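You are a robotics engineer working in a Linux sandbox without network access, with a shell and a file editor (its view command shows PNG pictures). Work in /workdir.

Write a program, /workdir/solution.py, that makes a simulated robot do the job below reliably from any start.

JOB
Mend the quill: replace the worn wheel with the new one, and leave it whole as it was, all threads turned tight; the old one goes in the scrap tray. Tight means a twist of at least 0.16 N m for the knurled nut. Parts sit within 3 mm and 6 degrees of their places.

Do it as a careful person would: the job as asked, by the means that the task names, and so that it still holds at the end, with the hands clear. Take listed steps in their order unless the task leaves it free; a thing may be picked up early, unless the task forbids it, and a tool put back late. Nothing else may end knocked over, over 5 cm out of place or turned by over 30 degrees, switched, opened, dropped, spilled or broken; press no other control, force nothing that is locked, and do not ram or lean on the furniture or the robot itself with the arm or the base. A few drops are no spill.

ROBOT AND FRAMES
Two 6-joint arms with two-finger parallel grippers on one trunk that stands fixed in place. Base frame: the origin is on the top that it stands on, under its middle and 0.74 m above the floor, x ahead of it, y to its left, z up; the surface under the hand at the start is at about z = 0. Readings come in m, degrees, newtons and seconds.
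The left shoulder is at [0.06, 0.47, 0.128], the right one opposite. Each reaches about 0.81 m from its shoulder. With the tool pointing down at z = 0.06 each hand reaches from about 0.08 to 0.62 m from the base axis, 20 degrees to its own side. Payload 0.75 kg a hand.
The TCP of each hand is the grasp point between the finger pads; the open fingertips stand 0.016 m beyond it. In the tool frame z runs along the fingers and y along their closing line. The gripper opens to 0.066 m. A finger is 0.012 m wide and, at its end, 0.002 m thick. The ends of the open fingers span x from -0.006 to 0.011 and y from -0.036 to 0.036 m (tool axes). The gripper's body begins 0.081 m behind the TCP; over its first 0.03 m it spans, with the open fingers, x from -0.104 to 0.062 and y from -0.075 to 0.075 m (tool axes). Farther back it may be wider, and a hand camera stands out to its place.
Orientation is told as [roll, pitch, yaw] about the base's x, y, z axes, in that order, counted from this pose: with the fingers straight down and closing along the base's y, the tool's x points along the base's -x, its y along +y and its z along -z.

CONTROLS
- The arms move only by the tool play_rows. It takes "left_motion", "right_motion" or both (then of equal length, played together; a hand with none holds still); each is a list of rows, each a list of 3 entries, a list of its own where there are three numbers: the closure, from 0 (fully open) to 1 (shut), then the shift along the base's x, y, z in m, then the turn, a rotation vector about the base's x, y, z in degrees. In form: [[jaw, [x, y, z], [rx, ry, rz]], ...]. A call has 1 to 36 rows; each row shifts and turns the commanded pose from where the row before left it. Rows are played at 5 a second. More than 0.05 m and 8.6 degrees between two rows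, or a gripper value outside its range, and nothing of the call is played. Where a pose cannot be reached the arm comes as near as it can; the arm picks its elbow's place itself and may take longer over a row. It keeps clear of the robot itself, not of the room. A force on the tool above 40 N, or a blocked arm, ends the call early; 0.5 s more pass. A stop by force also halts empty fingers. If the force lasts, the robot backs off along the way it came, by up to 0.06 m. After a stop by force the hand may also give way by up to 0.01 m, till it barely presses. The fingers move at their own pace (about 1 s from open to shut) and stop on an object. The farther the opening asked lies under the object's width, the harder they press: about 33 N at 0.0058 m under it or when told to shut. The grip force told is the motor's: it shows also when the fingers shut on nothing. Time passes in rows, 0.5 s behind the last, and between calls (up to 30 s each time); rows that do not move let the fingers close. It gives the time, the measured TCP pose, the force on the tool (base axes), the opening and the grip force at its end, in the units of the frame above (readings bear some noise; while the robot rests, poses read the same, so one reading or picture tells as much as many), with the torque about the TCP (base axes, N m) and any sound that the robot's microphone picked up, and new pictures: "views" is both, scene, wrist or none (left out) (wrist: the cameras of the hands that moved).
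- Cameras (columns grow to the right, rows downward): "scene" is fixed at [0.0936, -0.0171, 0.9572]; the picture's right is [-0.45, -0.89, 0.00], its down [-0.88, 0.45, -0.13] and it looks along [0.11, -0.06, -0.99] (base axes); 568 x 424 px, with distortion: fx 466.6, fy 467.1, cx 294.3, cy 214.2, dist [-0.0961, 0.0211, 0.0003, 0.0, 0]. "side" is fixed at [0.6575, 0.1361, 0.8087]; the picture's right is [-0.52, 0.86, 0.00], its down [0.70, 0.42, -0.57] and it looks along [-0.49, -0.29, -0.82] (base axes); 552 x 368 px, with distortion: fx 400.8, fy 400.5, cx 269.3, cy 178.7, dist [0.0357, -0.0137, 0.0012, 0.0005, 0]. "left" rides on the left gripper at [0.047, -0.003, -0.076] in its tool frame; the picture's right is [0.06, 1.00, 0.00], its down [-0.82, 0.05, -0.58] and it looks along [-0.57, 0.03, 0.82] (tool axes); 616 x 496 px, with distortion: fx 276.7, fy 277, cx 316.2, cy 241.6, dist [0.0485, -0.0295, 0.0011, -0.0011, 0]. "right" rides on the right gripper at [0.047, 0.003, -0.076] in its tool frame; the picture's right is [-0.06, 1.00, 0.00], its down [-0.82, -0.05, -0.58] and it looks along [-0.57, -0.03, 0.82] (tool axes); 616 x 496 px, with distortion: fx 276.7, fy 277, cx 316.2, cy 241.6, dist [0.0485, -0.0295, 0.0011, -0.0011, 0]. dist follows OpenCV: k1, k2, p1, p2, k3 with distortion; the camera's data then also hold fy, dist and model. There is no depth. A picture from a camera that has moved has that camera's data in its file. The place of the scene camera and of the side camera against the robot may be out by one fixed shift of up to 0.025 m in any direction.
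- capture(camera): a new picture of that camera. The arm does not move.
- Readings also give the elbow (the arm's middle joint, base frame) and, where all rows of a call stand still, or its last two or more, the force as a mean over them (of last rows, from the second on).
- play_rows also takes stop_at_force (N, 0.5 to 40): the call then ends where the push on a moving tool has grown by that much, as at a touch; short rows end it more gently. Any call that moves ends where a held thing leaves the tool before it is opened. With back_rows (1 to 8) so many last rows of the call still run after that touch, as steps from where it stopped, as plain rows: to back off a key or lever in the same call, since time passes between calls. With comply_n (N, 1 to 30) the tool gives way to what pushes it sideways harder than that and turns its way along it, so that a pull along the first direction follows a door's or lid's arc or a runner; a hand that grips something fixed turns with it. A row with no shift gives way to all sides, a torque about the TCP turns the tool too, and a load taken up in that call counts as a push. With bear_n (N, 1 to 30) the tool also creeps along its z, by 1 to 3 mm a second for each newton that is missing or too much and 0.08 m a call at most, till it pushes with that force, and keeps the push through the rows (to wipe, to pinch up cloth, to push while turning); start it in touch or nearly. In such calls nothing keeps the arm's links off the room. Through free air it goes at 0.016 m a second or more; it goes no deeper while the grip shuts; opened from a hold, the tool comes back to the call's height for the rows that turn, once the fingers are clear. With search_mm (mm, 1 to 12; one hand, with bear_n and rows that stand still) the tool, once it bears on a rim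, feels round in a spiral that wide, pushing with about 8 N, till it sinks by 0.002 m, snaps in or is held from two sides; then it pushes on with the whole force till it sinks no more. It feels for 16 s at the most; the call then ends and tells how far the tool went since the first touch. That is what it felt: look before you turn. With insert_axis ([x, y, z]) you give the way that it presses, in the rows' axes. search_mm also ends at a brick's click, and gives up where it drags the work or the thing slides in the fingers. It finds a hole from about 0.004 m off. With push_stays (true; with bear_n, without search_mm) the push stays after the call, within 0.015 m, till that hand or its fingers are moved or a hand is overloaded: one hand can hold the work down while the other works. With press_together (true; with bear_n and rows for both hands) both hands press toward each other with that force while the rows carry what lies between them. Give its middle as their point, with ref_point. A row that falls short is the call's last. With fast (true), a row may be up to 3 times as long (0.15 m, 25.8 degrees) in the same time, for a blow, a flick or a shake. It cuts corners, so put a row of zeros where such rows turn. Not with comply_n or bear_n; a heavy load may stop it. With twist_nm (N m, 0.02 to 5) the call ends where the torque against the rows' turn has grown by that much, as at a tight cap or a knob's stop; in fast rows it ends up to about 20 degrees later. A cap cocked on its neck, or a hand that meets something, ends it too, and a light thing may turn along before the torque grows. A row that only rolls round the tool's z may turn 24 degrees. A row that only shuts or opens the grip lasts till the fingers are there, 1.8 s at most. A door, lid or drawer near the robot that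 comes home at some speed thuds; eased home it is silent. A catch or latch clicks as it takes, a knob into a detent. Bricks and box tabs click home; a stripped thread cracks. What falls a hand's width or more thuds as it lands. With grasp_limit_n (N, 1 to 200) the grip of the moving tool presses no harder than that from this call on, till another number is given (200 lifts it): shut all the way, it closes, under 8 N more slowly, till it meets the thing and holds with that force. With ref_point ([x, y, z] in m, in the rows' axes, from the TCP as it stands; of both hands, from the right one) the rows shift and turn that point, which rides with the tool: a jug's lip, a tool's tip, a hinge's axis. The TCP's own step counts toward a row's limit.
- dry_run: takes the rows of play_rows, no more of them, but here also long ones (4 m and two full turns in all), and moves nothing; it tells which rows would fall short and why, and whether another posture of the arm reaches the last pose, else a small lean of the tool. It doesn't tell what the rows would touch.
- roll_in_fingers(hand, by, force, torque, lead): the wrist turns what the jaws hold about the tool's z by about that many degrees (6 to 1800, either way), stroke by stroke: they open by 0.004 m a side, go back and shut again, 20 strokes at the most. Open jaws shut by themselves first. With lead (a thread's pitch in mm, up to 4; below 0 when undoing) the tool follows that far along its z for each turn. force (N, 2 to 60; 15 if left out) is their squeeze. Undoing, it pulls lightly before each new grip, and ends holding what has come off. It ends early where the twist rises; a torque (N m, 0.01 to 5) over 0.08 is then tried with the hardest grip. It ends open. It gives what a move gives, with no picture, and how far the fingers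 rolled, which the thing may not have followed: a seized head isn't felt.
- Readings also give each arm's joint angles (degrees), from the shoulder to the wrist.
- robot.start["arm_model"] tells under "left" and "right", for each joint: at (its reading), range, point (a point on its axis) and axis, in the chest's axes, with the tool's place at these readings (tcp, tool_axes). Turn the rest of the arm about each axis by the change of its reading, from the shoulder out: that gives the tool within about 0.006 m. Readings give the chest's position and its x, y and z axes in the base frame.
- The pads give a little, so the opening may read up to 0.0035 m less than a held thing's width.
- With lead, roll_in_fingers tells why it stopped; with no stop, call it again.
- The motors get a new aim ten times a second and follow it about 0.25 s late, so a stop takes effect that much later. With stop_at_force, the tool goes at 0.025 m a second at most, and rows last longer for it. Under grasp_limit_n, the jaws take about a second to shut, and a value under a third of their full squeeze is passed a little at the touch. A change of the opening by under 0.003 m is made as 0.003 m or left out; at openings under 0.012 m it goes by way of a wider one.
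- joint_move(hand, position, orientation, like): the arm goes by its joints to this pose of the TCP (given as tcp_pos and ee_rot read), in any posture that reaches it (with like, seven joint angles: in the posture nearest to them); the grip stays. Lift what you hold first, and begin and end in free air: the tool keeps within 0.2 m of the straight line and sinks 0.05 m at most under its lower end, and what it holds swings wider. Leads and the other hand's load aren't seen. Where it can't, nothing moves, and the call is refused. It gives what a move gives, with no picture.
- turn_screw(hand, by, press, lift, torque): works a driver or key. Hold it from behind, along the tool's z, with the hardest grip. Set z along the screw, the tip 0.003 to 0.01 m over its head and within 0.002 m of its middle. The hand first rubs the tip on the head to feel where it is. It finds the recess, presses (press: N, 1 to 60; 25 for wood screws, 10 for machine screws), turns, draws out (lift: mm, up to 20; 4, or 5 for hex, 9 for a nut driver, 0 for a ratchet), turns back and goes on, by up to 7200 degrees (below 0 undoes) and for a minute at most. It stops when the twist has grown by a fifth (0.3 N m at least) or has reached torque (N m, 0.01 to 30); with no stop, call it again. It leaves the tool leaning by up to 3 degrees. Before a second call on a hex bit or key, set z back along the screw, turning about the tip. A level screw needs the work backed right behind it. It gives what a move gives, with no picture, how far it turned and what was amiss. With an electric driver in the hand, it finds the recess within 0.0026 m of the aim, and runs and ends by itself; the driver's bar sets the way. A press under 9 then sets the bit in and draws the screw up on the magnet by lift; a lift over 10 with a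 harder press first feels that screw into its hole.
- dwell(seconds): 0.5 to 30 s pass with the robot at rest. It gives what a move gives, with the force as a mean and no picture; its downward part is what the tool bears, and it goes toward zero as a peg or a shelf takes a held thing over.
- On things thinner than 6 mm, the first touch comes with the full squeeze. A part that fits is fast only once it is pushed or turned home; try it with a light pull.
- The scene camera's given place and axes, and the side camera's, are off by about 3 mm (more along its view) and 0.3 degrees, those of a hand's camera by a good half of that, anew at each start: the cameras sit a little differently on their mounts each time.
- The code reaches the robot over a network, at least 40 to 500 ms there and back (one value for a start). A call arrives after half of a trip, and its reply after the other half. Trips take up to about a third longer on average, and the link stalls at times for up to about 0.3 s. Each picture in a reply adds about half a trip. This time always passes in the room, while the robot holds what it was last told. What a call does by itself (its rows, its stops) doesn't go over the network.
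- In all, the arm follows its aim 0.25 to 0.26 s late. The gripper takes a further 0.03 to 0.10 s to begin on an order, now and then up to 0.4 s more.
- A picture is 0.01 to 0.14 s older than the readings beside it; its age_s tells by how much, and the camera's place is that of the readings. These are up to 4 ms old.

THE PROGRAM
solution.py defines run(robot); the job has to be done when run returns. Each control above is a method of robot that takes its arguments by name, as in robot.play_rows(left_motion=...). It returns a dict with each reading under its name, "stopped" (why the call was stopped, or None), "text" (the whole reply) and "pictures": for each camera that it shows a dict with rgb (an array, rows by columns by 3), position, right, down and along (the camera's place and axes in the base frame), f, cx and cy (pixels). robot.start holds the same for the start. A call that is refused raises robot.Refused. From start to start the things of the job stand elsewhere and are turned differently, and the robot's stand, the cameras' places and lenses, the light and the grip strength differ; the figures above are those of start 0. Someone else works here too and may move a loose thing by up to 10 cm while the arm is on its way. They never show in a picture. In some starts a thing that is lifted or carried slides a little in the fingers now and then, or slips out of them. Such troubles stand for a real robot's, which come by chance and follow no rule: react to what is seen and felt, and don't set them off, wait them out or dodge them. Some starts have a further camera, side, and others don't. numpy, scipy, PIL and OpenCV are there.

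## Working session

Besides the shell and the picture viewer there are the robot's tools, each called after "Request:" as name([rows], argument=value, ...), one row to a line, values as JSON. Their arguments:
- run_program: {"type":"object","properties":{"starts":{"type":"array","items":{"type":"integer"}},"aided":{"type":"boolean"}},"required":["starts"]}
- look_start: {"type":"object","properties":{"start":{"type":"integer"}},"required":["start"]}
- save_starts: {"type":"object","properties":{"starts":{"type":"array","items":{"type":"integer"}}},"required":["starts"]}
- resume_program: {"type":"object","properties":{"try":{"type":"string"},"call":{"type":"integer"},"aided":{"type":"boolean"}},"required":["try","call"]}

Start 0 reads:
time_s: 0.0
left_tcp_pos: [0.2849, 0.0567, 0.2865]
left_ee_rot: [0.7, 0.4, 0.0]
left_force: [-0.4, -0.7, -0.3]
left_wrist_torque: [-0.02, 0.03, -0.01]
left_opening: 0.066
left_finger_force: 0.0
left_joint angles: [61.5, 30.3, 0.0, 34.3, 0.0, 116.3, 61.4]
left_elbow: [0.157, 0.2921, 0.357]
right_tcp_pos: [0.3298, -0.2568, 0.2885]
right_ee_rot: [-0.3, 0.6, 0.2]
right_force: [0.0, -0.7, -0.2]
right_wrist_torque: [0.0, 0.0, 0.0]
right_opening: 0.066
right_finger_force: 0.0
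right_joint angles: [38.2, -1.4, 0.0, 80.1, 0.1, 102.0, 38.1]
right_elbow: [0.1009, -0.4381, 0.4288]
chest position: [0.0, 0.0, 0.128]
chest axes: [[1.0, 0.0, 0.0], [0.0, 1.0, 0.0], [0.0, 0.0, 1.0]]
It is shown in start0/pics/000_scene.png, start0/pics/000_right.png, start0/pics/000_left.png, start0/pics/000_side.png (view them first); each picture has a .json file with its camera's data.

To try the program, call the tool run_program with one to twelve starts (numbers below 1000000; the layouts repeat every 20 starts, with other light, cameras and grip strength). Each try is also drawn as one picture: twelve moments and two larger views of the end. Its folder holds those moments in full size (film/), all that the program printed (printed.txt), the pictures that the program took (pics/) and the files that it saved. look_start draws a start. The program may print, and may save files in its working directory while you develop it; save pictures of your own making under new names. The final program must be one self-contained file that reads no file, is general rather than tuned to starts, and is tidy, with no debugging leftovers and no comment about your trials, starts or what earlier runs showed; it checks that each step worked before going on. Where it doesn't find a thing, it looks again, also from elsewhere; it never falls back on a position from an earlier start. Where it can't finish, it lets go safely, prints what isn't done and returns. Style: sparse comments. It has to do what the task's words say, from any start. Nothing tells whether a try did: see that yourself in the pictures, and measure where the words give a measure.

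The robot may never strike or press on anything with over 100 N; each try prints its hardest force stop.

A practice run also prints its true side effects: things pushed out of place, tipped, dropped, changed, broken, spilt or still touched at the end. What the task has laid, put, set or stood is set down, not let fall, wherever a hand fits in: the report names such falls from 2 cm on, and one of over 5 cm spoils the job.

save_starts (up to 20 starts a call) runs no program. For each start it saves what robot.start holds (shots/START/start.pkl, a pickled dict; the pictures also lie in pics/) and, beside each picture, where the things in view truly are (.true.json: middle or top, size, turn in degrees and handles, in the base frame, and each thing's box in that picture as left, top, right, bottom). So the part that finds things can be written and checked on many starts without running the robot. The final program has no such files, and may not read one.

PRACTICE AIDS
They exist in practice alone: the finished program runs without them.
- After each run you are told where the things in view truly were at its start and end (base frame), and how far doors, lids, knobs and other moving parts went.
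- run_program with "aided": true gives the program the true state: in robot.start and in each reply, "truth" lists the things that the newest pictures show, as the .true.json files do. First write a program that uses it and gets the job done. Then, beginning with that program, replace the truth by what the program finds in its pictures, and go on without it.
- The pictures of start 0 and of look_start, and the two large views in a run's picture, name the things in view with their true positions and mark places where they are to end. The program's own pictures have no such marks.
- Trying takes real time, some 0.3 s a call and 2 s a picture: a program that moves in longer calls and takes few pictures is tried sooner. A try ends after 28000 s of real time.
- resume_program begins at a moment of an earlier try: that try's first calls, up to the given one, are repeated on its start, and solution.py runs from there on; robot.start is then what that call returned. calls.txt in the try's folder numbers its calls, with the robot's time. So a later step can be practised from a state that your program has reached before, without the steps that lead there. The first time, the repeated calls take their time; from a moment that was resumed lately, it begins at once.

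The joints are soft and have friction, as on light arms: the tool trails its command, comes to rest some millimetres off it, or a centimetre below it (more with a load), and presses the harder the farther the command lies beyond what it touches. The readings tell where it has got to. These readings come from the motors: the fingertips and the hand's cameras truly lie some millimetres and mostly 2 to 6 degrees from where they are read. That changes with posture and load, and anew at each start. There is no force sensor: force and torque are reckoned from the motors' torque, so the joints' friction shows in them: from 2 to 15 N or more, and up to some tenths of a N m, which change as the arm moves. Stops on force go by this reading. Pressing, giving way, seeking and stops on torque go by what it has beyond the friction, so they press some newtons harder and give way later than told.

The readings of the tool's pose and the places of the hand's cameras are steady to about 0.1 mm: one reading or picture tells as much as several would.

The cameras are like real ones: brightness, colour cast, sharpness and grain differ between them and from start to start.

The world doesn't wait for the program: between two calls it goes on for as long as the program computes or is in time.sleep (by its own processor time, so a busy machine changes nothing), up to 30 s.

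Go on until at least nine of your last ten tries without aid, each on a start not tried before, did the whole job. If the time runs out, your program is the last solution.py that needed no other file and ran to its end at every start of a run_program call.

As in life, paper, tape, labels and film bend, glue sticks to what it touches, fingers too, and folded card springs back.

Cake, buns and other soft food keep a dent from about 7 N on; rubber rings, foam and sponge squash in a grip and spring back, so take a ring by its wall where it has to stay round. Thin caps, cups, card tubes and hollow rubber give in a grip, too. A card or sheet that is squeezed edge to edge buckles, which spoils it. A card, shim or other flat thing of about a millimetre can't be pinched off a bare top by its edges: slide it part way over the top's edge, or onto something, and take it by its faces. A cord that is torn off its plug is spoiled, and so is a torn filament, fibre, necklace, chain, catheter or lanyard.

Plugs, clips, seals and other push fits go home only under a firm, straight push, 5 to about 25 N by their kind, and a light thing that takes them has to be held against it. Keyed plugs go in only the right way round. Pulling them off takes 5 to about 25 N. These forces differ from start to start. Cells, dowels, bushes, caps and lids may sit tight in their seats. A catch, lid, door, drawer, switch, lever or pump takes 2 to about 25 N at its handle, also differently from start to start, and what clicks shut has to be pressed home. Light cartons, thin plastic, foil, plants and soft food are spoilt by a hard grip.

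```bash
cd /workdir; ls -laR . | head -50; cat start0/pics/*.json; nproc; python3 -V; python3 -c "import cv2,scipy,numpy;print(cv2.__version__,scipy.__version__,numpy.__version__)"
```

```text
.:
total 16
drwxr-xr-x  4 agent agent 4096 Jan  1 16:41 .
drwxr-xr-x 22 root  root  4096 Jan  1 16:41 ..
drwxr-xr-x  2 agent agent 4096 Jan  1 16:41 pics
drwxr-xr-x  3 agent agent 4096 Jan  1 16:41 start0

./pics:
total 8
drwxr-xr-x 2 agent agent 4096 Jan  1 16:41 .
drwxr-xr-x 4 agent agent 4096 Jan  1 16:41 ..

./start0:
total 12
drwxr-xr-x 3 agent agent 4096 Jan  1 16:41 .
drwxr-xr-x 4 agent agent 4096 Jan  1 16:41 ..
drwxr-xr-x 2 agent agent 4096 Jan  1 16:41 pics

./start0/pics:
total 1452
drwxr-xr-x 2 agent agent   4096 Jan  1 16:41 .
drwxr-xr-x 3 agent agent   4096 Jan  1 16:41 ..
-rw-r--r-- 1 agent agent    275 Jan  1  1970 000_left.json
-rw-r--r-- 1 agent agent 352415 Jan  1  1970 000_left.png
-rw-r--r-- 1 agent agent    279 Jan  1  1970 000_right.json
-rw-r--r-- 1 agent agent 438491 Jan  1  1970 000_right.png
-rw-r--r-- 1 agent agent    274 Jan  1  1970 000_scene.json
-rw-r--r-- 1 agent agent 358669 Jan  1  1970 000_scene.png
-rw-r--r-- 1 agent agent    273 Jan  1  1970 000_side.json
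-rw-r--r-- 1 agent agent 301040 Jan  1  1970 000_side.png
{"position": [0.2396, 0.053, 0.3623], "right": [-0.0606, 0.9981, 0.0117], "down": [0.8212, 0.0432, 0.569], "along": [0.5674, 0.0441, -0.8222], "f": 276.7, "cx": 316.2, "cy": 241.6, "fy": 277.0, "dist": [0.0485, -0.0295, 0.0011, -0.0011, 0], "model": "radial", "age_s": 0.042}{"position": [0.2847, -0.2541, 0.3649], "right": [0.0562, 0.9984, -0.0079], "down": [0.823, -0.0418, 0.5664], "along": [0.5651, -0.0383, -0.8241], "f": 276.7, "cx": 316.2, "cy": 241.6, "fy": 277.0, "dist": [0.0485, -0.0295, 0.0011, -0.0011, 0], "model": "radial", "age_s": 0.049}{"position": [0.0936, -0.0171, 0.9572], "right": [-0.4533, -0.8914, 0.0], "down": [-0.8841, 0.4496, -0.127], "along": [0.1132, -0.0576, -0.9919], "f": 466.6, "cx": 294.3, "cy": 214.2, "fy": 467.1, "dist": [-0.0961, 0.0211, 0.0003, 0.0, 0], "model": "radial", "age_s": 0.057}{"position": [0.6575, 0.1361, 0.8087], "right": [-0.5153, 0.857, 0.0], "down": [0.7045, 0.4236, -0.5694], "along": [-0.488, -0.2934, -0.822], "f": 400.8, "cx": 269.3, "cy": 178.7, "fy": 400.5, "dist": [0.0357, -0.0137, 0.0012, 0.0005, 0], "model": "radial", "age_s": 0.058}2
Python 3.13.15
4.12.0 1.16.1 2.3.5
```

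View /workdir/start0/pics/000_scene.png

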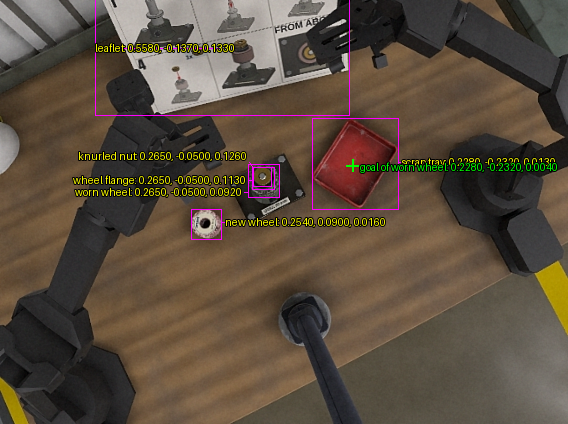

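View /workdir/start0/pics/000_side.png

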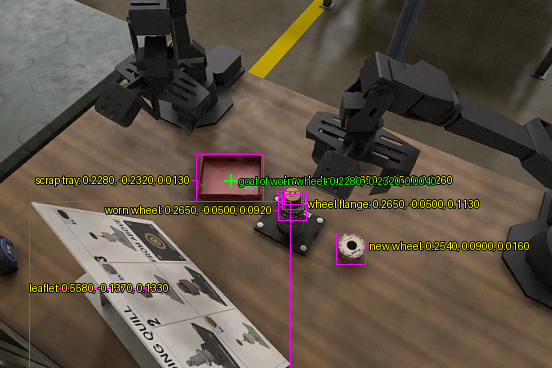

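View /workdir/start0/pics/000_left.png

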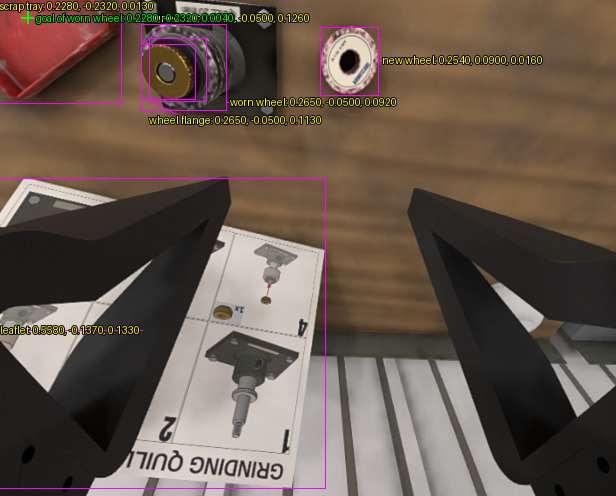

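View /workdir/start0/pics/000_right.png

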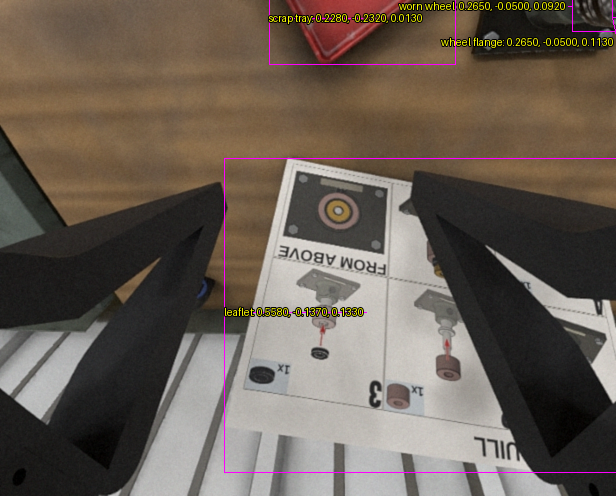

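Request:
save_starts(starts=[0,1,2,3,4,5,6,7,8,9,10,11,12,13,14,15,16,17,18,19])

```text
shots/0: start.pkl, pics/000_scene.true.json, pics/000_right.true.json, pics/000_left.true.json, pics/000_side.true.json
shots/1: start.pkl, pics/000_scene.true.json, pics/000_right.true.json, pics/000_left.true.json, pics/000_side.true.json
shots/2: start.pkl, pics/000_scene.true.json, pics/000_right.true.json, pics/000_left.true.json, pics/000_side.true.json
shots/3: start.pkl, pics/000_scene.true.json, pics/000_right.true.json, pics/000_left.true.json, pics/000_side.true.json
shots/4: start.pkl, pics/000_scene.true.json, pics/000_right.true.json, pics/000_left.true.json, pics/000_side.true.json
shots/5: start.pkl, pics/000_scene.true.json, pics/000_right.true.json, pics/000_left.true.json, pics/000_side.true.json
shots/6: start.pkl, pics/000_scene.true.json, pics/000_right.true.json, pics/000_left.true.json, pics/000_side.true.json
shots/7: start.pkl, pics/000_scene.true.json, pics/000_right.true.json, pics/000_left.true.json, pics/000_side.true.json
shots/8: start.pkl, pics/000_scene.true.json, pics/000_right.true.json, pics/000_left.true.json, pics/000_side.true.json
shots/9: start.pkl, pics/000_scene.true.json, pics/000_right.true.json, pics/000_left.true.json, pics/000_side.true.json
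shots/10: start.pkl, pics/000_scene.true.json, pics/000_right.true.json, pics/000_left.true.json, pics/000_side.true.json
shots/11: start.pkl, pics/000_scene.true.json, pics/000_right.true.json, pics/000_left.true.json, pics/000_side.true.json
shots/12: start.pkl, pics/000_scene.true.json, pics/000_right.true.json, pics/000_left.true.json, pics/000_side.true.json
shots/13: start.pkl, pics/000_scene.true.json, pics/000_right.true.json, pics/000_left.true.json, pics/000_side.true.json
shots/14: start.pkl, pics/000_scene.true.json, pics/000_right.true.json, pics/000_left.true.json, pics/000_side.true.json
shots/15: start.pkl, pics/000_scene.true.json, pics/000_right.true.json, pics/000_left.true.json, pics/000_side.true.json
shots/16: start.pkl, pics/000_scene.true.json, pics/000_right.true.json, pics/000_left.true.json, pics/000_side.true.json
shots/17: start.pkl, pics/000_scene.true.json, pics/000_right.true.json, pics/000_left.true.json, pics/000_side.true.json
shots/18: start.pkl, pics/000_scene.true.json, pics/000_right.true.json, pics/000_left.true.json, pics/000_side.true.json
shots/19: start.pkl, pics/000_scene.true.json, pics/000_right.true.json, pics/000_left.true.json, pics/000_side.true.json
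```

```bash
cd /workdir; ls -R shots/0; cat shots/0/pics/000_scene.true.json; echo; python3 -c "
import pickle
d=pickle.load(open('shots/0/start.pkl','rb'))
for k,v in d.items():
    if k=='pictures':
        for c,p in v.items(): print(c,{a:(b if a!='rgb' else b.shape) for a,b in p.items()})
    else: print(k,v)
"
```

```text
shots/0:
pics
start.pkl

shots/0/pics:
000_left.json
000_left.png
000_left.true.json
000_right.json
000_right.png
000_right.true.json
000_scene.json
000_scene.png
000_scene.true.json
000_side.json
000_side.png
000_side.true.json
{"time_s": 0.0, "things": [{"name": "new wheel", "centre": [0.254, 0.09, 0.016], "size": [0.056, 0.056, 0.032], "yaw": -34.0, "tilt": 0, "foot_top_z": [0.0, 0.032], "box": [191, 209, 221, 239]}, {"name": "wheel flange", "centre": [0.265, -0.05, 0.113], "size": [0.04, 0.04, 0.01], "yaw": -90.0, "tilt": 0, "foot_top_z": [0.108, 0.118], "box": [252, 167, 274, 189]}, {"name": "knurled nut", "centre": [0.265, -0.05, 0.126], "size": [0.032, 0.032, 0.015], "yaw": -90.0, "tilt": 0, "foot_top_z": [0.118, 0.133], "box": [253, 167, 271, 186]}, {"name": "worn wheel", "centre": [0.265, -0.05, 0.092], "size": [0.056, 0.056, 0.032], "yaw": -90.0, "tilt": 0, "foot_top_z": [0.076, 0.108], "box": [248, 164, 279, 197]}, {"name": "scrap tray", "top": [0.228, -0.232, 0.004], "size": [0.136, 0.106], "yaw": -60.0}, {"name": "scrap tray", "centre": [0.228, -0.232, 0.013], "size": [0.15, 0.12, 0.026], "yaw": -60.0, "tilt": 0, "foot_top_z": [0.0, 0.026], "box": [312, 118, 398, 209]}, {"name": "leaflet", "centre": [0.558, -0.137, 0.133], "size": [0.42, 0.193, 0.265], "yaw": -103.0, "tilt": 0, "foot_top_z": [0.0, 0.265], "box": [95, -13, 349, 115]}]}
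stopped None
text time_s: 0.0
left_tcp_pos: [0.2849, 0.0567, 0.2865]
left_ee_rot: [0.7, 0.4, 0.0]
left_force: [-0.4, -0.7, -0.3]
left_wrist_torque: [-0.02, 0.03, -0.01]
left_opening: 0.066
left_finger_force: 0.0
left_joint angles: [61.5, 30.3, 0.0, 34.3, 0.0, 116.3, 61.4]
left_elbow: [0.157, 0.2921, 0.357]
right_tcp_pos: [0.3298, -0.2568, 0.2885]
right_ee_rot: [-0.3, 0.6, 0.2]
right_force: [0.0, -0.7, -0.2]
right_wrist_torque: [0.0, 0.0, 0.0]
right_opening: 0.066
right_finger_force: 0.0
right_joint angles: [38.2, -1.4, 0.0, 80.1, 0.1, 102.0, 38.1]
right_elbow: [0.1009, -0.4381, 0.4288]
chest position: [0.0, 0.0, 0.128]
chest axes: [[1.0, 0.0, 0.0], [0.0, 1.0, 0.0], [0.0, 0.0, 1.0]]
time_s 0.0
left_tcp_pos [0.2849, 0.0567, 0.2865]
left_ee_rot [0.7, 0.4, 0.0]
left_force [-0.4, -0.7, -0.3]
left_wrist_torque [-0.02, 0.03, -0.01]
left_opening 0.066
left_finger_force 0.0
left_joint angles [61.5, 30.3, 0.0, 34.3, 0.0, 116.3, 61.4]
left_elbow [0.157, 0.2921, 0.357]
right_tcp_pos [0.3298, -0.2568, 0.2885]
right_ee_rot [-0.3, 0.6, 0.2]
right_force [0.0, -0.7, -0.2]
right_wrist_torque [0.0, 0.0, 0.0]
right_opening 0.066
right_finger_force 0.0
right_joint angles [38.2, -1.4, 0.0, 80.1, 0.1, 102.0, 38.1]
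right_elbow [0.1009, -0.4381, 0.4288]
chest position [0.0, 0.0, 0.128]
chest axes [[1.0, 0.0, 0.0], [0.0, 1.0, 0.0], [0.0, 0.0, 1.0]]
scene {'position': array([ 0.0936, -0.0171,  0.9572]), 'right': array([-0.4533, -0.8914,  0.    ]), 'down': array([-0.8841,  0.4496, -0.127 ]), 'along': array([ 0.1132, -0.0576, -0.9919]), 'f': 466.6, 'cx': 294.3, 'cy': 214.2, 'fy': 467.1, 'dist': array([-0.0961,  0.0211,  0.0003,  0.    ,  0.    ]), 'model': 'radial', 'age_s': 0.057, 'rgb': (424, 568, 3)}
right {'position': array([ 0.2847, -0.2541,  0.3649]), 'right': array([ 0.0562,  0.9984, -0.0079]), 'down': array([ 0.823 , -0.0418,  0.5664]), 'along': array([ 0.5651, -0.0383, -0.8241]), 'f': 276.7, 'cx': 316.2, 'cy': 241.6, 'fy': 277.0, 'dist': array([ 0.0485, -0.0295,  0.0011, -0.0011,  0.    ]), 'model': 'radial', 'age_s': 0.049, 'rgb': (496, 616, 3)}
left {'position': array([0.2396, 0.053 , 0.3623]), 'right': array([-0.0606,  0.9981,  0.0117]), 'down': array([0.8212, 0.0432, 0.569 ]), 'along': array([ 0.5674,  0.0441, -0.8222]), 'f': 276.7, 'cx': 316.2, 'cy': 241.6, 'fy': 277.0, 'dist': array([ 0.0485, -0.0295,  0.0011, -0.0011,  0.    ]), 'model': 'radial', 'age_s': 0.042, 'rgb': (496, 616, 3)}
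side {'position': array([0.6575, 0.1361, 0.8087]), 'right': array([-0.5153,  0.857 ,  0.    ]), 'down': array([ 0.7045,  0.4236, -0.5694]), 'along': array([-0.488 , -0.2934, -0.822 ]), 'f': 400.8, 'cx': 269.3, 'cy': 178.7, 'fy': 400.5, 'dist': array([ 0.0357, -0.0137,  0.0012,  0.0005,  0.    ]), 'model': 'radial', 'age_s': 0.058, 'rgb': (368, 552, 3)}
arm_model {'left': {'at': [61.46, 30.26, 0.01, 34.25, 0.03, 116.35, 61.42], 'range': [[-175.0, 175.0], [-104.0, 70.0], [0.0, 0.0], [2.0, 178.0], [-175.0, 175.0], [-105.0, 126.0], [-175.0, 175.0]], 'point': [[0.06, 0.47, -0.048], [0.06, 0.47, 0.0], [0.06, 0.47, 0.0], [0.1568, 0.292, 0.2292], [0.2431, 0.1334, 0.3152], [0.2862, 0.0541, 0.3583], [0.2854, 0.0555, 0.2535]], 'axis': [[0.0, 0.0, -1.0], [0.8785, 0.4778, 0.0], [0.0, 0.0, 0.0], [0.8785, 0.4778, 0.0], [-0.4313, 0.793, -0.4303], [0.8786, 0.4776, -0.0005], [0.0076, -0.0129, 0.9999]], 'slides': [False, False, False, False, False, False, False], 'tcp': [0.2848, 0.0567, 0.1585], 'tool_axes': [[-1.0, 0.0001, 0.0068], [0.0002, 0.9999, 0.0129], [-0.0068, 0.0129, -0.9999]]}, 'right': {'at': [38.23, -1.43, 0.0, 80.12, 0.13, 101.98, 38.05], 'range': [[-175.0, 175.0], [-104.0, 70.0], [0.0, 0.0], [2.0, 178.0], [-175.0, 175.0], [-105.0, 126.0], [-175.0, 175.0]], 'point': [[0.06, -0.47, -0.048], [0.06, -0.47, 0.0], [0.06, -0.47, 0.0], [0.1009, -0.4378, 0.3014], [0.2549, -0.3164, 0.3407], [0.332, -0.2558, 0.3603], [0.3309, -0.2563, 0.2555]], 'axis': [[0.0, 0.0, 1.0], [-0.6188, 0.7856, 0.0], [0.0, 0.0, 0.0], [-0.6188, 0.7856, 0.0], [0.7703, 0.6068, 0.1962], [-0.6191, 0.7853, 0.0022], [-0.0105, -0.0055, -0.9999]], 'slides': [False, False, False, False, False, False, False], 'tcp': [0.33, -0.2569, 0.1605], 'tool_axes': [[-1.0, -0.0027, 0.0097], [-0.0027, 1.0, -0.0054], [-0.0097, -0.0055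, -0.9999]]}}
```

```bash
cd /workdir; python3 -c "
import pickle,json,glob
for s in range(20):
    d=pickle.load(open(f'shots/{s}/start.pkl','rb'))
    print('==',s,list(d['pictures']),d['left_tcp_pos'],d['right_tcp_pos'],d['chest position'], d['arm_model']['left'][0] if isinstance(d['arm_model']['left'],list) else '')
    for c,p in d['pictures'].items():
        print('   ',c,p['rgb'].shape,p['position'],p['along'],p['f'])
    seen={}
    for f in glob.glob(f'shots/{s}/pics/*.true.json'):
        t=json.load(open(f))
        for x in (t if isinstance(t,list) else t['things']):
            seen[x['name']]={k:v for k,v in x.items() if k not in('name','box')}
    for k,v in sorted(seen.items()): print('      ',k,v)
" | head -150
```

```text
== 0 ['scene', 'right', 'left', 'side'] [0.2849, 0.0567, 0.2865] [0.3298, -0.2568, 0.2885] [0.0, 0.0, 0.128] 
    scene (424, 568, 3) [ 0.0936 -0.0171  0.9572] [ 0.1132 -0.0576 -0.9919] 466.6
    right (496, 616, 3) [ 0.2847 -0.2541  0.3649] [ 0.5651 -0.0383 -0.8241] 276.7
    left (496, 616, 3) [0.2396 0.053  0.3623] [ 0.5674  0.0441 -0.8222] 276.7
    side (368, 552, 3) [0.6575 0.1361 0.8087] [-0.488  -0.2934 -0.822 ] 400.8
       knurled nut {'centre': [0.265, -0.05, 0.126], 'size': [0.032, 0.032, 0.015], 'yaw': -90.0, 'tilt': 0, 'foot_top_z': [0.118, 0.133]}
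       leaflet {'centre': [0.558, -0.137, 0.133], 'size': [0.42, 0.193, 0.265], 'yaw': -103.0, 'tilt': 0, 'foot_top_z': [0.0, 0.265]}
       new wheel {'centre': [0.254, 0.09, 0.016], 'size': [0.056, 0.056, 0.032], 'yaw': -34.0, 'tilt': 0, 'foot_top_z': [0.0, 0.032]}
       scrap tray {'centre': [0.228, -0.232, 0.013], 'size': [0.15, 0.12, 0.026], 'yaw': -60.0, 'tilt': 0, 'foot_top_z': [0.0, 0.026]}
       wheel flange {'centre': [0.265, -0.05, 0.113], 'size': [0.04, 0.04, 0.01], 'yaw': -90.0, 'tilt': 0, 'foot_top_z': [0.108, 0.118]}
       worn wheel {'centre': [0.265, -0.05, 0.092], 'size': [0.056, 0.056, 0.032], 'yaw': -90.0, 'tilt': 0, 'foot_top_z': [0.076, 0.108]}
== 1 ['scene', 'right', 'left', 'side'] [0.2978, 0.1926, 0.288] [0.2822, -0.0683, 0.2869] [-0.0, -0.0, 0.128] 
    scene (424, 568, 3) [0.0874 0.0378 0.9823] [ 0.1737 -0.023  -0.9845] 496.1
    right (496, 616, 3) [ 0.2367 -0.0654  0.3632] [ 0.5677 -0.0424 -0.8221] 276.7
    left (496, 616, 3) [0.2525 0.1886 0.364 ] [ 0.5667  0.041  -0.8228] 276.7
    side (368, 552, 3) [ 0.6049 -0.5529  0.6921] [-0.3833  0.6813 -0.6236] 428.2
       knurled nut {'centre': [0.265, 0.1, 0.126], 'size': [0.032, 0.032, 0.015], 'yaw': -90.0, 'tilt': 0, 'foot_top_z': [0.118, 0.133]}
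       leaflet {'centre': [0.59, 0.011, 0.133], 'size': [0.42, 0.193, 0.265], 'yaw': -97.0, 'tilt': 0, 'foot_top_z': [0.0, 0.265]}
       new wheel {'centre': [0.397, 0.139, 0.016], 'size': [0.056, 0.056, 0.032], 'yaw': 11.0, 'tilt': 0, 'foot_top_z': [0.0, 0.032]}
       scrap tray {'centre': [0.337, -0.171, 0.013], 'size': [0.15, 0.12, 0.026], 'yaw': -100.0, 'tilt': 0, 'foot_top_z': [0.0, 0.026]}
       wheel flange {'centre': [0.265, 0.1, 0.113], 'size': [0.04, 0.04, 0.01], 'yaw': -90.0, 'tilt': 0, 'foot_top_z': [0.108, 0.118]}
       worn wheel {'centre': [0.265, 0.1, 0.092], 'size': [0.056, 0.056, 0.032], 'yaw': -90.0, 'tilt': 0, 'foot_top_z': [0.076, 0.108]}
== 2 ['scene', 'right', 'left', 'side'] [0.2664, 0.117, 0.3143] [0.2663, -0.1152, 0.3113] [0.0001, -0.0001, 0.1279] 
    scene (424, 568, 3) [ 0.0402 -0.1142  0.9231] [ 0.2446  0.1054 -0.9639] 515.3
    right (496, 616, 3) [ 0.2203 -0.1111  0.3878] [ 0.57   -0.0432 -0.8205] 276.7
    left (496, 616, 3) [0.2196 0.1139 0.39  ] [ 0.5704  0.0415 -0.8203] 276.7
    side (368, 552, 3) [-0.1895  0.3979  0.6488] [ 0.5504 -0.5753 -0.605 ] 502.4
       knurled nut {'centre': [0.315, 0.05, 0.126], 'size': [0.032, 0.032, 0.015], 'yaw': -90.0, 'tilt': 0, 'foot_top_z': [0.118, 0.133]}
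       leaflet {'centre': [0.547, -0.008, 0.133], 'size': [0.42, 0.193, 0.265], 'yaw': -80.0, 'tilt': 0, 'foot_top_z': [0.0, 0.265]}
       new wheel {'centre': [0.298, 0.144, 0.016], 'size': [0.056, 0.056, 0.032], 'yaw': -136.0, 'tilt': 0, 'foot_top_z': [0.0, 0.032]}
       scrap tray {'centre': [0.291, -0.139, 0.013], 'size': [0.15, 0.12, 0.026], 'yaw': -87.0, 'tilt': 0, 'foot_top_z': [0.0, 0.026]}
       wheel flange {'centre': [0.315, 0.05, 0.113], 'size': [0.04, 0.04, 0.01], 'yaw': -90.0, 'tilt': 0, 'foot_top_z': [0.108, 0.118]}
       worn wheel {'centre': [0.315, 0.05, 0.092], 'size': [0.056, 0.056, 0.032], 'yaw': -90.0, 'tilt': 0, 'foot_top_z': [0.076, 0.108]}
== 3 ['scene', 'right', 'left', 'side'] [0.2747, 0.0955, 0.2874] [0.3223, -0.147, 0.2878] [0.0002, 0.0001, 0.1279] 
    scene (424, 568, 3) [ 0.0115 -0.0398  1.0076] [ 0.2754  0.0076 -0.9613] 527.3
    right (496, 616, 3) [ 0.2761 -0.1445  0.3642] [ 0.5675 -0.0397 -0.8224] 276.7
    left (496, 616, 3) [0.2286 0.0914 0.3633] [ 0.5678  0.042  -0.8221] 276.7
    side (368, 552, 3) [0.4789 0.4081 0.8777] [-0.2565 -0.4518 -0.8544] 370.7
       knurled nut {'centre': [0.265, 0.05, 0.126], 'size': [0.032, 0.032, 0.015], 'yaw': -90.0, 'tilt': 0, 'foot_top_z': [0.118, 0.133]}
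       leaflet {'centre': [0.567, 0.132, 0.133], 'size': [0.42, 0.193, 0.265], 'yaw': -83.0, 'tilt': 0, 'foot_top_z': [0.0, 0.265]}
       new wheel {'centre': [0.381, 0.127, 0.016], 'size': [0.056, 0.056, 0.032], 'yaw': -167.0, 'tilt': 0, 'foot_top_z': [0.0, 0.032]}
       scrap tray {'centre': [0.3, -0.25, 0.013], 'size': [0.15, 0.12, 0.026], 'yaw': -105.0, 'tilt': 0, 'foot_top_z': [0.0, 0.026]}
       wheel flange {'centre': [0.265, 0.05, 0.113], 'size': [0.04, 0.04, 0.01], 'yaw': -90.0, 'tilt': 0, 'foot_top_z': [0.108, 0.118]}
       worn wheel {'centre': [0.265, 0.05, 0.092], 'size': [0.056, 0.056, 0.032], 'yaw': -90.0, 'tilt': 0, 'foot_top_z': [0.076, 0.108]}
== 4 ['scene', 'right', 'left', 'side'] [0.3147, 0.163, 0.2882] [0.2775, -0.084, 0.2875] [-0.0, -0.0002, 0.1279] 
    scene (424, 568, 3) [ 0.062  -0.0033  0.9884] [ 0.2051  0.0966 -0.974 ] 506.5
    right (496, 616, 3) [ 0.231  -0.0811  0.3638] [ 0.5698 -0.0421 -0.8207] 276.7
    left (496, 616, 3) [0.2686 0.1594 0.3642] [ 0.5698  0.0411 -0.8207] 276.7
    side (368, 552, 3) [-0.4202 -0.4428  0.9989] [ 0.5506  0.4326 -0.7139] 502.4
       knurled nut {'centre': [0.315, 0.05, 0.126], 'size': [0.032, 0.032, 0.015], 'yaw': -90.0, 'tilt': 0, 'foot_top_z': [0.118, 0.133]}
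       leaflet {'centre': [0.563, -0.033, 0.133], 'size': [0.42, 0.193, 0.265], 'yaw': -102.0, 'tilt': 0, 'foot_top_z': [0.0, 0.265]}
       new wheel {'centre': [0.368, 0.286, 0.016], 'size': [0.056, 0.056, 0.032], 'yaw': 178.0, 'tilt': 0, 'foot_top_z': [0.0, 0.032]}
       scrap tray {'centre': [0.305, -0.183, 0.013], 'size': [0.15, 0.12, 0.026], 'yaw': -126.0, 'tilt': 0, 'foot_top_z': [0.0, 0.026]}
       wheel flange {'centre': [0.315, 0.05, 0.113], 'size': [0.04, 0.04, 0.01], 'yaw': -90.0, 'tilt': 0, 'foot_top_z': [0.108, 0.118]}
       worn wheel {'centre': [0.315, 0.05, 0.092], 'size': [0.056, 0.056, 0.032], 'yaw': -90.0, 'tilt': 0, 'foot_top_z': [0.076, 0.108]}
== 5 ['scene', 'right', 'left', 'side'] [0.3127, 0.1682, 0.2875] [0.2776, -0.0833, 0.2874] [0.0001, -0.0002, 0.1283] 
    scene (424, 568, 3) [ 0.0639 -0.0866  0.9911] [ 0.1943  0.1518 -0.9691] 416.9
    right (496, 616, 3) [ 0.2318 -0.0806  0.3635] [ 0.5701 -0.0415 -0.8206] 276.7
    left (496, 616, 3) [0.2672 0.164  0.3635] [ 0.5691  0.0436 -0.8211] 276.7
    side (368, 552, 3) [-0.3985 -0.5982  0.9439] [ 0.536   0.5235 -0.6623] 502.4
       knurled nut {'centre': [0.315, 0.05, 0.126], 'size': [0.032, 0.032, 0.015], 'yaw': -90.0, 'tilt': 0, 'foot_top_z': [0.118, 0.133]}
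       leaflet {'centre': [0.611, 0.047, 0.133], 'size': [0.42, 0.193, 0.265], 'yaw': -96.0, 'tilt': 0, 'foot_top_z': [0.0, 0.265]}
       new wheel {'centre': [0.361, 0.223, 0.016], 'size': [0.056, 0.056, 0.032], 'yaw': 133.0, 'tilt': 0, 'foot_top_z': [0.0, 0.032]}
       scrap tray {'centre': [0.233, -0.161, 0.013], 'size': [0.15, 0.12, 0.026], 'yaw': -100.0, 'tilt': 0, 'foot_top_z': [0.0, 0.026]}
       wheel flange {'centre': [0.315, 0.05, 0.113], 'size': [0.04, 0.04, 0.01], 'yaw': -90.0, 'tilt': 0, 'foot_top_z': [0.108, 0.118]}
       worn wheel {'centre': [0.315, 0.05, 0.092], 'size': [0.056, 0.056, 0.032], 'yaw': -90.0, 'tilt': 0, 'foot_top_z': [0.076, 0.108]}
== 6 ['scene', 'right', 'left', 'side'] [0.3272, 0.2608, 0.2887] [0.3003, -0.4699, 0.3261] [0.0001, 0.0, 0.128] 
    scene (424, 568, 3) [0.039  0.0739 1.0811] [ 0.2067 -0.1107 -0.9721] 459.5
    right (496, 616, 3) [ 0.2549 -0.4672  0.4024] [ 0.5676 -0.0333 -0.8226] 276.7
    left (496, 616, 3) [0.282  0.2579 0.3646] [ 0.5673  0.0414 -0.8224] 276.7
    side (368, 552, 3) [-0.0439 -0.5254  0.9007] [ 0.3858  0.525  -0.7587] 487.7
       knurled nut {'centre': [0.315, 0.1, 0.126], 'size': [0.032, 0.032, 0.015], 'yaw': -90.0, 'tilt': 0, 'foot_top_z': [0.118, 0.133]}
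       leaflet {'centre': [0.631, 0.055, 0.133], 'size': [0.42, 0.193, 0.265], 'yaw': -91.0, 'tilt': 0, 'foot_top_z': [0.0, 0.265]}
       new wheel {'centre': [0.35, 0.365, 0.016], 'size': [0.056, 0.056, 0.032], 'yaw': -67.0, 'tilt': 0, 'foot_top_z': [0.0, 0.032]}
       scrap tray {'top': [0.385, -0.113, 0.004], 'size': [0.136, 0.106], 'yaw': -80.0}
       wheel flange {'centre': [0.315, 0.1, 0.113], 'size': [0.04, 0.04, 0.01], 'yaw': -90.0, 'tilt': 0, 'foot_top_z': [0.108, 0.118]}
       worn wheel {'centre': [0.315, 0.1, 0.092], 'size': [0.056, 0.056, 0.032], 'yaw': -90.0, 'tilt': 0, 'foot_top_z': [0.076, 0.108]}
== 7 ['scene', 'right', 'left', 'side'] [0.3061, 0.1797, 0.3174] [0.2769, -0.0872, 0.2875] [0.0, 0.0001, 0.1278] 
    scene (424, 568, 3) [0.4773 0.0603 1.0088] [-0.272  -0.0447 -0.9613] 509.9
    right (496, 616, 3) [ 0.2303 -0.0838  0.3635] [ 0.5672 -0.0401 -0.8226] 276.7
    left (496, 616, 3) [0.2596 0.1762 0.3932] [ 0.5675  0.0422 -0.8223] 276.7
    side (368, 552, 3) [-0.1537  0.3297  0.8154] [ 0.4729 -0.4087 -0.7806] 478.5
       knurled nut {'centre': [0.315, 0.05, 0.126], 'size': [0.032, 0.032, 0.015], 'yaw': -90.0, 'tilt': 0, 'foot_top_z': [0.118, 0.133]}
       leaflet {'centre': [0.614, -0.044, 0.133], 'size': [0.42, 0.193, 0.265], 'yaw': -80.0, 'tilt': 0, 'foot_top_z': [0.0, 0.265]}
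       new wheel {'centre': [0.316, 0.301, 0.016], 'size': [0.056, 0.056, 0.032], 'yaw': -105.0, 'tilt': 0, 'foot_top_z': [0.0, 0.032]}
       scrap tray {'centre': [0.306, -0.21, 0.013], 'size': [0.15, 0.12, 0.026], 'yaw': -71.0, 'tilt': 0, 'foot_top_z': [0.0, 0.026]}
       wheel flange {'centre': [0.315, 0.05, 0.113], 'size': [0.04, 0.04, 0.01], 'yaw': -90.0, 'tilt': 0, 'foot_top_z': [0.108, 0.118]}
       worn wheel {'centre': [0.315, 0.05, 0.092], 'size': [0.056, 0.056, 0.032], 'yaw': -90.0, 'tilt': 0, 'foot_top_z': [0.076, 0.108]}
== 8 ['scene', 'right', 'left', 'side'] [0.2836, 0.2129, 0.2883] [0.2781, -0.0817, 0.2876] [-0.0002, 0.0, 0.1279] 
    scene (424, 568, 3) [ 0.0805 -0.0401  0.9728] [ 0.239   0.0789 -0.9678] 527.3
    right (496, 616, 3) [ 0.2321 -0.0776  0.3639] [ 0.5681 -0.0403 -0.822 ] 276.7
    left (496, 616, 3) [0.2373 0.2099 0.3642] [ 0.5688  0.0414 -0.8214] 276.7
    side (368, 552, 3) [-0.3225 -0.6725  1.4658] [ 0.3778  0.46   -0.8035] 502.4
       knurled nut {'centre': [0.265, 0.1, 0.126], 'size': [0.032, 0.032, 0.015], 'yaw': -90.0, 'tilt': 0, 'foot_top_z': [0.118, 0.133]}
       leaflet {'centre': [0.576, 0.024, 0.133], 'size': [0.42, 0.193, 0.265], 'yaw': -91.0, 'tilt': 0, 'foot_top_z': [0.0, 0.265]}
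       new wheel {'centre': [0.399, 0.175, 0.016], 'size': [0.056, 0.056, 0.032], 'yaw': 129.0, 'tilt': 0, 'foot_top_z': [0.0, 0.032]}
       scrap tray {'centre': [0.346, -0.15, 0.013], 'size': [0.15, 0.12, 0.026], 'yaw': -64.0, 'tilt': 0, 'foot_top_z': [0.0, 0.026]}
       wheel flange {'centre': [0.265, 0.1, 0.113], 'size': [0.04, 0.04, 0.01], 'yaw': -90.0, 'tilt': 0, 'foot_top_z': [0.108, 0.118]}
       worn wheel {'centre': [0.265, 0.1, 0.092], 'size': [0.056, 0.056, 0.032], 'yaw': -90.0, 'tilt': 0, 'foot_top_z': [0.076, 0.108]}
== 9 ['scene', 'right', 'left', 'side'] [0.278, 0.0829, 0.2874] [0.3138, -0.1642, 0.2883] [-0.0002, 0.0, 0.128] 
    scene (424, 568, 3) [ 0.5507 -0.0029  0.9624] [-0.4136 -0.0316 -0.9099] 492.2
    right (496, 616, 3) [ 0.2677 -0.1598  0.3646] [ 0.5679 -0.0421 -0.822 ] 276.7
    left (496, 616, 3) [0.2315 0.0799 0.3631] [ 0.5697  0.0434 -0.8207] 276.7
    side (368, 552, 3) [-0.3534 -0.5371  0.4979] [ 0.7297  0.5685 -0.38  ] 471.3
       knurled nut {'centre': [0.265, 0.0, 0.126], 'size': [0.032, 0.032, 0.015], 'yaw': -90.0, 'tilt': 0, 'foot_top_z': [0.118, 0.133]}
       leaflet {'centre': [0.533, -0.136, 0.133], 'size': [0.42, 0.193, 0.265], 'yaw': -94.0, 'tilt': 0, 'foot_top_z': [0.0, 0.265]}
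       new wheel {'centre': [0.291, 0.24, 0.016], 'size': [0.056, 0.056, 0.032], 'yaw': -19.0, 'tilt': 0, 'foot_top_z': [0.0, 0.032]}
       scrap tray {'centre': [0.268, -0.289, 0.013], 'size': [0.15, 0.12, 0.026], 'yaw': -78.0, 'tilt': 0, 'foot_top_z': [0.0, 0.026]}
       wheel flange {'centre': [0.265, 0.0, 0.113], 'size': [0.04, 0.04, 0.01], 'yaw': -90.0, 'tilt': 0, 'foot_top_z': [0.108, 0.118]}
       worn wheel {'centre': [0.265, 0.0, 0.092], 'size': [0.056, 0.056, 0.032], 'yaw': -90.0, 'tilt': 0, 'foot_top_z': [0.076, 0.108]}
== 10 ['scene', 'right', 'left', 'side'] [0.4032, 0.448, 0.2893] [0.3007, -0.4701, 0.3258] [0.0, -0.0, 0.1281] 
    scene (424, 568, 3) [-0.0686  0.0374  1.1321] [ 0.2687 -0.0149 -0.9631] 401.6
    right (496, 616, 3) [ 0.2541 -0.467   0.4024] [ 0.5675 -0.0354 -0.8226] 276.7
    left (496, 616, 3) [0.3569 0.4449 0.3649] [ 0.5667  0.0334 -0.8232] 276.7
    side (368, 552, 3) [-0.3142 -0.6077  0.7709] [ 0.6173  0.518  -0.5921] 502.4
       dust mask {'centre': [0.62, 0.59, 0.032], 'size': [0.122, 0.116, 0.063], 'yaw': -65.0, 'tilt': 0, 'foot_top_z': [0.0, 0.063]}
       knurled nut {'centre': [0.265, 0.1, 0.126], 'size': [0.032, 0.032, 0.015], 'yaw': -90.0, 'tilt': 0, 'foot_top_z': [0.118, 0.133]}
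       leaflet {'centre': [0.509, 0.166, 0.133], 'size': [0.42, 0.193, 0.265], 'yaw': -86.0, 'tilt': 0, 'foot_top_z': [0.0, 0.265]}
       new wheel {'centre': [0.248, 0.239, 0.016], 'size': [0.056, 0.056, 0.032], 'yaw': 79.0, 'tilt': 0, 'foot_top_z': [0.0, 0.032]}
       scrap tray {'top': [0.163, -0.08, 0.004], 'size': [0.136, 0.106], 'yaw': -71.0}
       wheel flange {'centre': [0.265, 0.1, 0.113], 'size': [0.04, 0.04, 0.01], 'yaw': -90.0, 'tilt': 0, 'foot_top_z': [0.108, 0.118]}
       worn wheel {'centre': [0.265, 0.1, 0.092], 'size': [0.056, 0.056, 0.032], 'yaw': -90.0, 'tilt': 0, 'foot_top_z': [0.076, 0.108]}
== 11 ['scene', 'right', 'left', 'side'] [0.2563, 0.3312, 0.372] [0.3006, -0.47, 0.3265] [-0.0, 0.0001, 0.1281] 
    scene (424, 568, 3) [-0.0606 -0.1599  1.0656] [ 0.3304  0.1078 -0.9376] 420.7
    right (496, 616, 3) [ 0.2539 -0.4666  0.4027] [ 0.5702 -0.0346 -0.8208] 276.7
    left (496, 616, 3) [0.2097 0.3282 0.4476] [ 0.5703  0.0409 -0.8205] 276.7
    side (368, 552, 3) [-0.3227  0.4612  1.2196] [ 0.4329 -0.2974 -0.851 ] 502.4
       knurled nut {'centre': [0.215, 0.1, 0.126], 'size': [0.032, 0.032, 0.015], 'yaw': -90.0, 'tilt': 0, 'foot_top_z': [0.118, 0.133]}
       new wheel {'centre': [0.256, 0.315, 0.016], 'size': [0.056, 0.056, 0.032], 'yaw': -75.0, 'tilt': 0, 'foot_top_z': [0.0, 0.032]}
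       scrap tray {'top': [0.268, -0.073, 0.004], 'size': [0.136, 0.106], 'yaw': -59.0}
       tape measure {'centre': [0.59, -0.37, 0.033], 'size': [0.072, 0.032, 0.067], 'yaw': -120.0, 'tilt': 1, 'foot_top_z': [0.0, 0.067]}
       wheel flange {'centre': [0.215, 0.1, 0.113], 'size': [0.04, 0.04, 0.01], 'yaw': -90.0, 'tilt': 0, 'foot_top_z': [0.108, 0.118]}
       worn wheel {'centre': [0.215, 0.1, 0.092], 'size': [0.056, 0.056, 0.032], 'yaw': -90.0, 'tilt': 0, 'foot_top_z': [0.076, 0.108]}
== 12 ['scene', 'right', 'left', 'side'] [0.3164, 0.1598, 0.2881] [0.283, -0.0653, 0.2862] [-0.0, 0.0, 0.128] 
    scene (424, 568, 3) [ 0.159  -0.0897  1.344 ] [ 0.0575  0.0655 -0.9962] 527.3
    right (496, 616, 3) [ 0.2364 -0.0618  0.3629] [ 0.5696 -0.044  -0.8207] 276.7
    left (496, 616, 3) [0.27   0.1561 0.3637] [ 0.57    0.0401 -0.8208] 276.7
    side (368, 552, 3) [-0.1568  0.2696  0.8333] [ 0.4748 -0.3942 -0.7869] 502.4
       knurled nut {'centre': [0.315, 0.05, 0.126], 'size': [0.032, 0.032, 0.015], 'yaw': -90.0, 'tilt': 0, 'foot_top_z': [0.118, 0.133]}
       leaflet {'centre': [0.567, 0.15, 0.133], 'size': [0.42, 0.193, 0.265], 'yaw': -73.0, 'tilt': 0, 'foot_top_z': [0.0, 0.265]}
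       new wheel {'centre': [0.299, 0.181, 0.016], 'size': [0.056, 0.056, 0.032], 'yaw': -28.0, 'tilt': 0, 'foot_top_z': [0.0, 0.032]}
       scrap tray {'centre': [0.232, -0.16, 0.013], 'size': [0.15, 0.12, 0.026], 'yaw': -65.0, 'tilt': 0, 'foot_top_z': [0.0, 0.026]}
       wheel flange {'centre': [0.315, 0.05, 0.113], 'size': [0.04, 0.04, 0.01], 'yaw': -90.0, 'tilt': 0, 'foot_top_z': [0.108, 0.118]}
       worn wheel {'centre': [0.315, 0.05, 0.092], 'size': [0.056, 0.056, 0.032], 'yaw': -90.0, 'tilt': 0, 'foot_top_z': [0.076, 0.108]}
== 13 ['scene', 'right', 'left', 'side'] [0.2972, 0.1941, 0.3239] [0.2849, -0.0552, 0.2865] [-0.0001, 0.0001, 0.128] 
    scene (424, 568, 3) [-0.0542  0.2517  1.3595] [ 0.1684 -0.1138 -0.9791] 527.3
    right (496, 616, 3) [ 0.2394 -0.051   0.3629] [ 0.5688 -0.0451 -0.8212] 276.7
    left (496, 616, 3) [0.2513 0.1909 0.3999] [ 0.5683  0.0413 -0.8218] 276.7
    side (368, 552, 3) [-0.2358 -0.4717  0.6438] [ 0.4998  0.6177 -0.6071] 390.0
       knurled nut {'centre': [0.265, 0.05, 0.126], 'size': [0.032, 0.032, 0.015], 'yaw': -90.0, 'tilt': 0, 'foot_top_z': [0.118, 0.133]}Exception ignored on flushing sys.stdout:
BrokenPipeError: [Errno 32] Broken pipe
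```

```bash
cd /workdir; mkdir -p dev; python3 -c "
import pickle,json,glob,cv2,numpy as np
for s in range(20):
    d=pickle.load(open(f'shots/{s}/start.pkl','rb'))
    seen={}
    for f in glob.glob(f'shots/{s}/pics/*.true.json'):
        t=json.load(open(f))
        for x in t['things']:
            if 'centre' in x: seen[x['name']]=x
    print(s,' | '.join(f\"{k[:9]} {v['centre'][0]:.3f},{v['centre'][1]:.3f} {v['yaw']:.0f}\" for k,v in sorted(seen.items()) if k not in('wheel flange','worn wheel')), seen['knurled nut']['size'],seen['new wheel']['size'])
for c in ['scene']:
  for part in range(2):
    ims=[]
    for s in range(part*10,part*10+10):
        d=pickle.load(open(f'shots/{s}/start.pkl','rb'))
        im=d['pictures'][c]['rgb'][:,:,::-1].copy()
        cv2.putText(im,str(s),(5,25),0,0.9,(0,255,255),2)
        ims.append(im)
    ims+= [ims[0]*0]*2
    cv2.imwrite(f'dev/m_{c}{part}.png',np.vstack([np.hstack(ims[i*3:i*3+3]) for i in range(4)]))
"
```

```text
0 knurled n 0.265,-0.050 -90 | leaflet 0.558,-0.137 -103 | new wheel 0.254,0.090 -34 | scrap tra 0.228,-0.232 -60 [0.032, 0.032, 0.015] [0.056, 0.056, 0.032]
1 knurled n 0.265,0.100 -90 | leaflet 0.590,0.011 -97 | new wheel 0.397,0.139 11 | scrap tra 0.337,-0.171 -100 [0.032, 0.032, 0.015] [0.056, 0.056, 0.032]
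2 knurled n 0.315,0.050 -90 | leaflet 0.547,-0.008 -80 | new wheel 0.298,0.144 -136 | scrap tra 0.291,-0.139 -87 [0.032, 0.032, 0.015] [0.056, 0.056, 0.032]
3 knurled n 0.265,0.050 -90 | leaflet 0.567,0.132 -83 | new wheel 0.381,0.127 -167 | scrap tra 0.300,-0.250 -105 [0.032, 0.032, 0.015] [0.056, 0.056, 0.032]
4 knurled n 0.315,0.050 -90 | leaflet 0.563,-0.033 -102 | new wheel 0.368,0.286 178 | scrap tra 0.305,-0.183 -126 [0.032, 0.032, 0.015] [0.056, 0.056, 0.032]
5 knurled n 0.315,0.050 -90 | leaflet 0.611,0.047 -96 | new wheel 0.361,0.223 133 | scrap tra 0.233,-0.161 -100 [0.032, 0.032, 0.015] [0.056, 0.056, 0.032]
6 knurled n 0.315,0.100 -90 | leaflet 0.631,0.055 -91 | new wheel 0.350,0.365 -67 [0.032, 0.032, 0.015] [0.056, 0.056, 0.032]
7 knurled n 0.315,0.050 -90 | leaflet 0.614,-0.044 -80 | new wheel 0.316,0.301 -105 | scrap tra 0.306,-0.210 -71 [0.032, 0.032, 0.015] [0.056, 0.056, 0.032]
8 knurled n 0.265,0.100 -90 | leaflet 0.576,0.024 -91 | new wheel 0.399,0.175 129 | scrap tra 0.346,-0.150 -64 [0.032, 0.032, 0.015] [0.056, 0.056, 0.032]
9 knurled n 0.265,0.000 -90 | leaflet 0.533,-0.136 -94 | new wheel 0.291,0.240 -19 | scrap tra 0.268,-0.289 -78 [0.032, 0.032, 0.015] [0.056, 0.056, 0.032]
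10 dust mask 0.620,0.590 -65 | knurled n 0.265,0.100 -90 | leaflet 0.509,0.166 -86 | new wheel 0.248,0.239 79 [0.032, 0.032, 0.015] [0.056, 0.056, 0.032]
11 knurled n 0.215,0.100 -90 | new wheel 0.256,0.315 -75 | tape meas 0.590,-0.370 -120 [0.032, 0.032, 0.015] [0.056, 0.056, 0.032]
12 knurled n 0.315,0.050 -90 | leaflet 0.567,0.150 -73 | new wheel 0.299,0.181 -28 | scrap tra 0.232,-0.160 -65 [0.032, 0.032, 0.015] [0.056, 0.056, 0.032]
13 knurled n 0.265,0.050 -90 | leaflet 0.539,0.069 -109 | new wheel 0.246,0.337 151 | scrap tra 0.208,-0.172 -55 [0.032, 0.032, 0.015] [0.056, 0.056, 0.032]
14 knurled n 0.265,0.100 -90 | leaflet 0.557,0.215 -78 | new wheel 0.297,0.291 -51 | scrap tra 0.401,-0.159 -66 [0.032, 0.032, 0.015] [0.056, 0.056, 0.032]
15 knurled n 0.315,0.050 -90 | leaflet 0.604,0.154 -104 | new wheel 0.301,0.252 101 | scrap tra 0.264,-0.220 -58 [0.032, 0.032, 0.015] [0.056, 0.056, 0.032]
16 knurled n 0.265,0.100 -90 | leaflet 0.525,0.239 -103 | new wheel 0.197,0.289 -94 [0.032, 0.032, 0.015] [0.056, 0.056, 0.032]
17 knurled n 0.315,0.100 -90 | leaflet 0.616,0.068 -76 | new wheel 0.407,0.365 -35 | scrap tra 0.256,-0.169 -101 [0.032, 0.032, 0.015] [0.056, 0.056, 0.032]
18 knurled n 0.265,0.100 -90 | leaflet 0.524,0.130 -91 | new wheel 0.367,0.088 -54 | scrap tra 0.160,-0.055 -104 [0.032, 0.032, 0.015] [0.056, 0.056, 0.032]
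19 dust mask 0.670,0.490 -65 | knurled n 0.315,0.000 -90 | leaflet 0.600,-0.123 -90 | new wheel 0.432,0.016 -14 | scrap tra 0.273,-0.288 -124 [0.032, 0.032, 0.015] [0.056, 0.056, 0.032]
```

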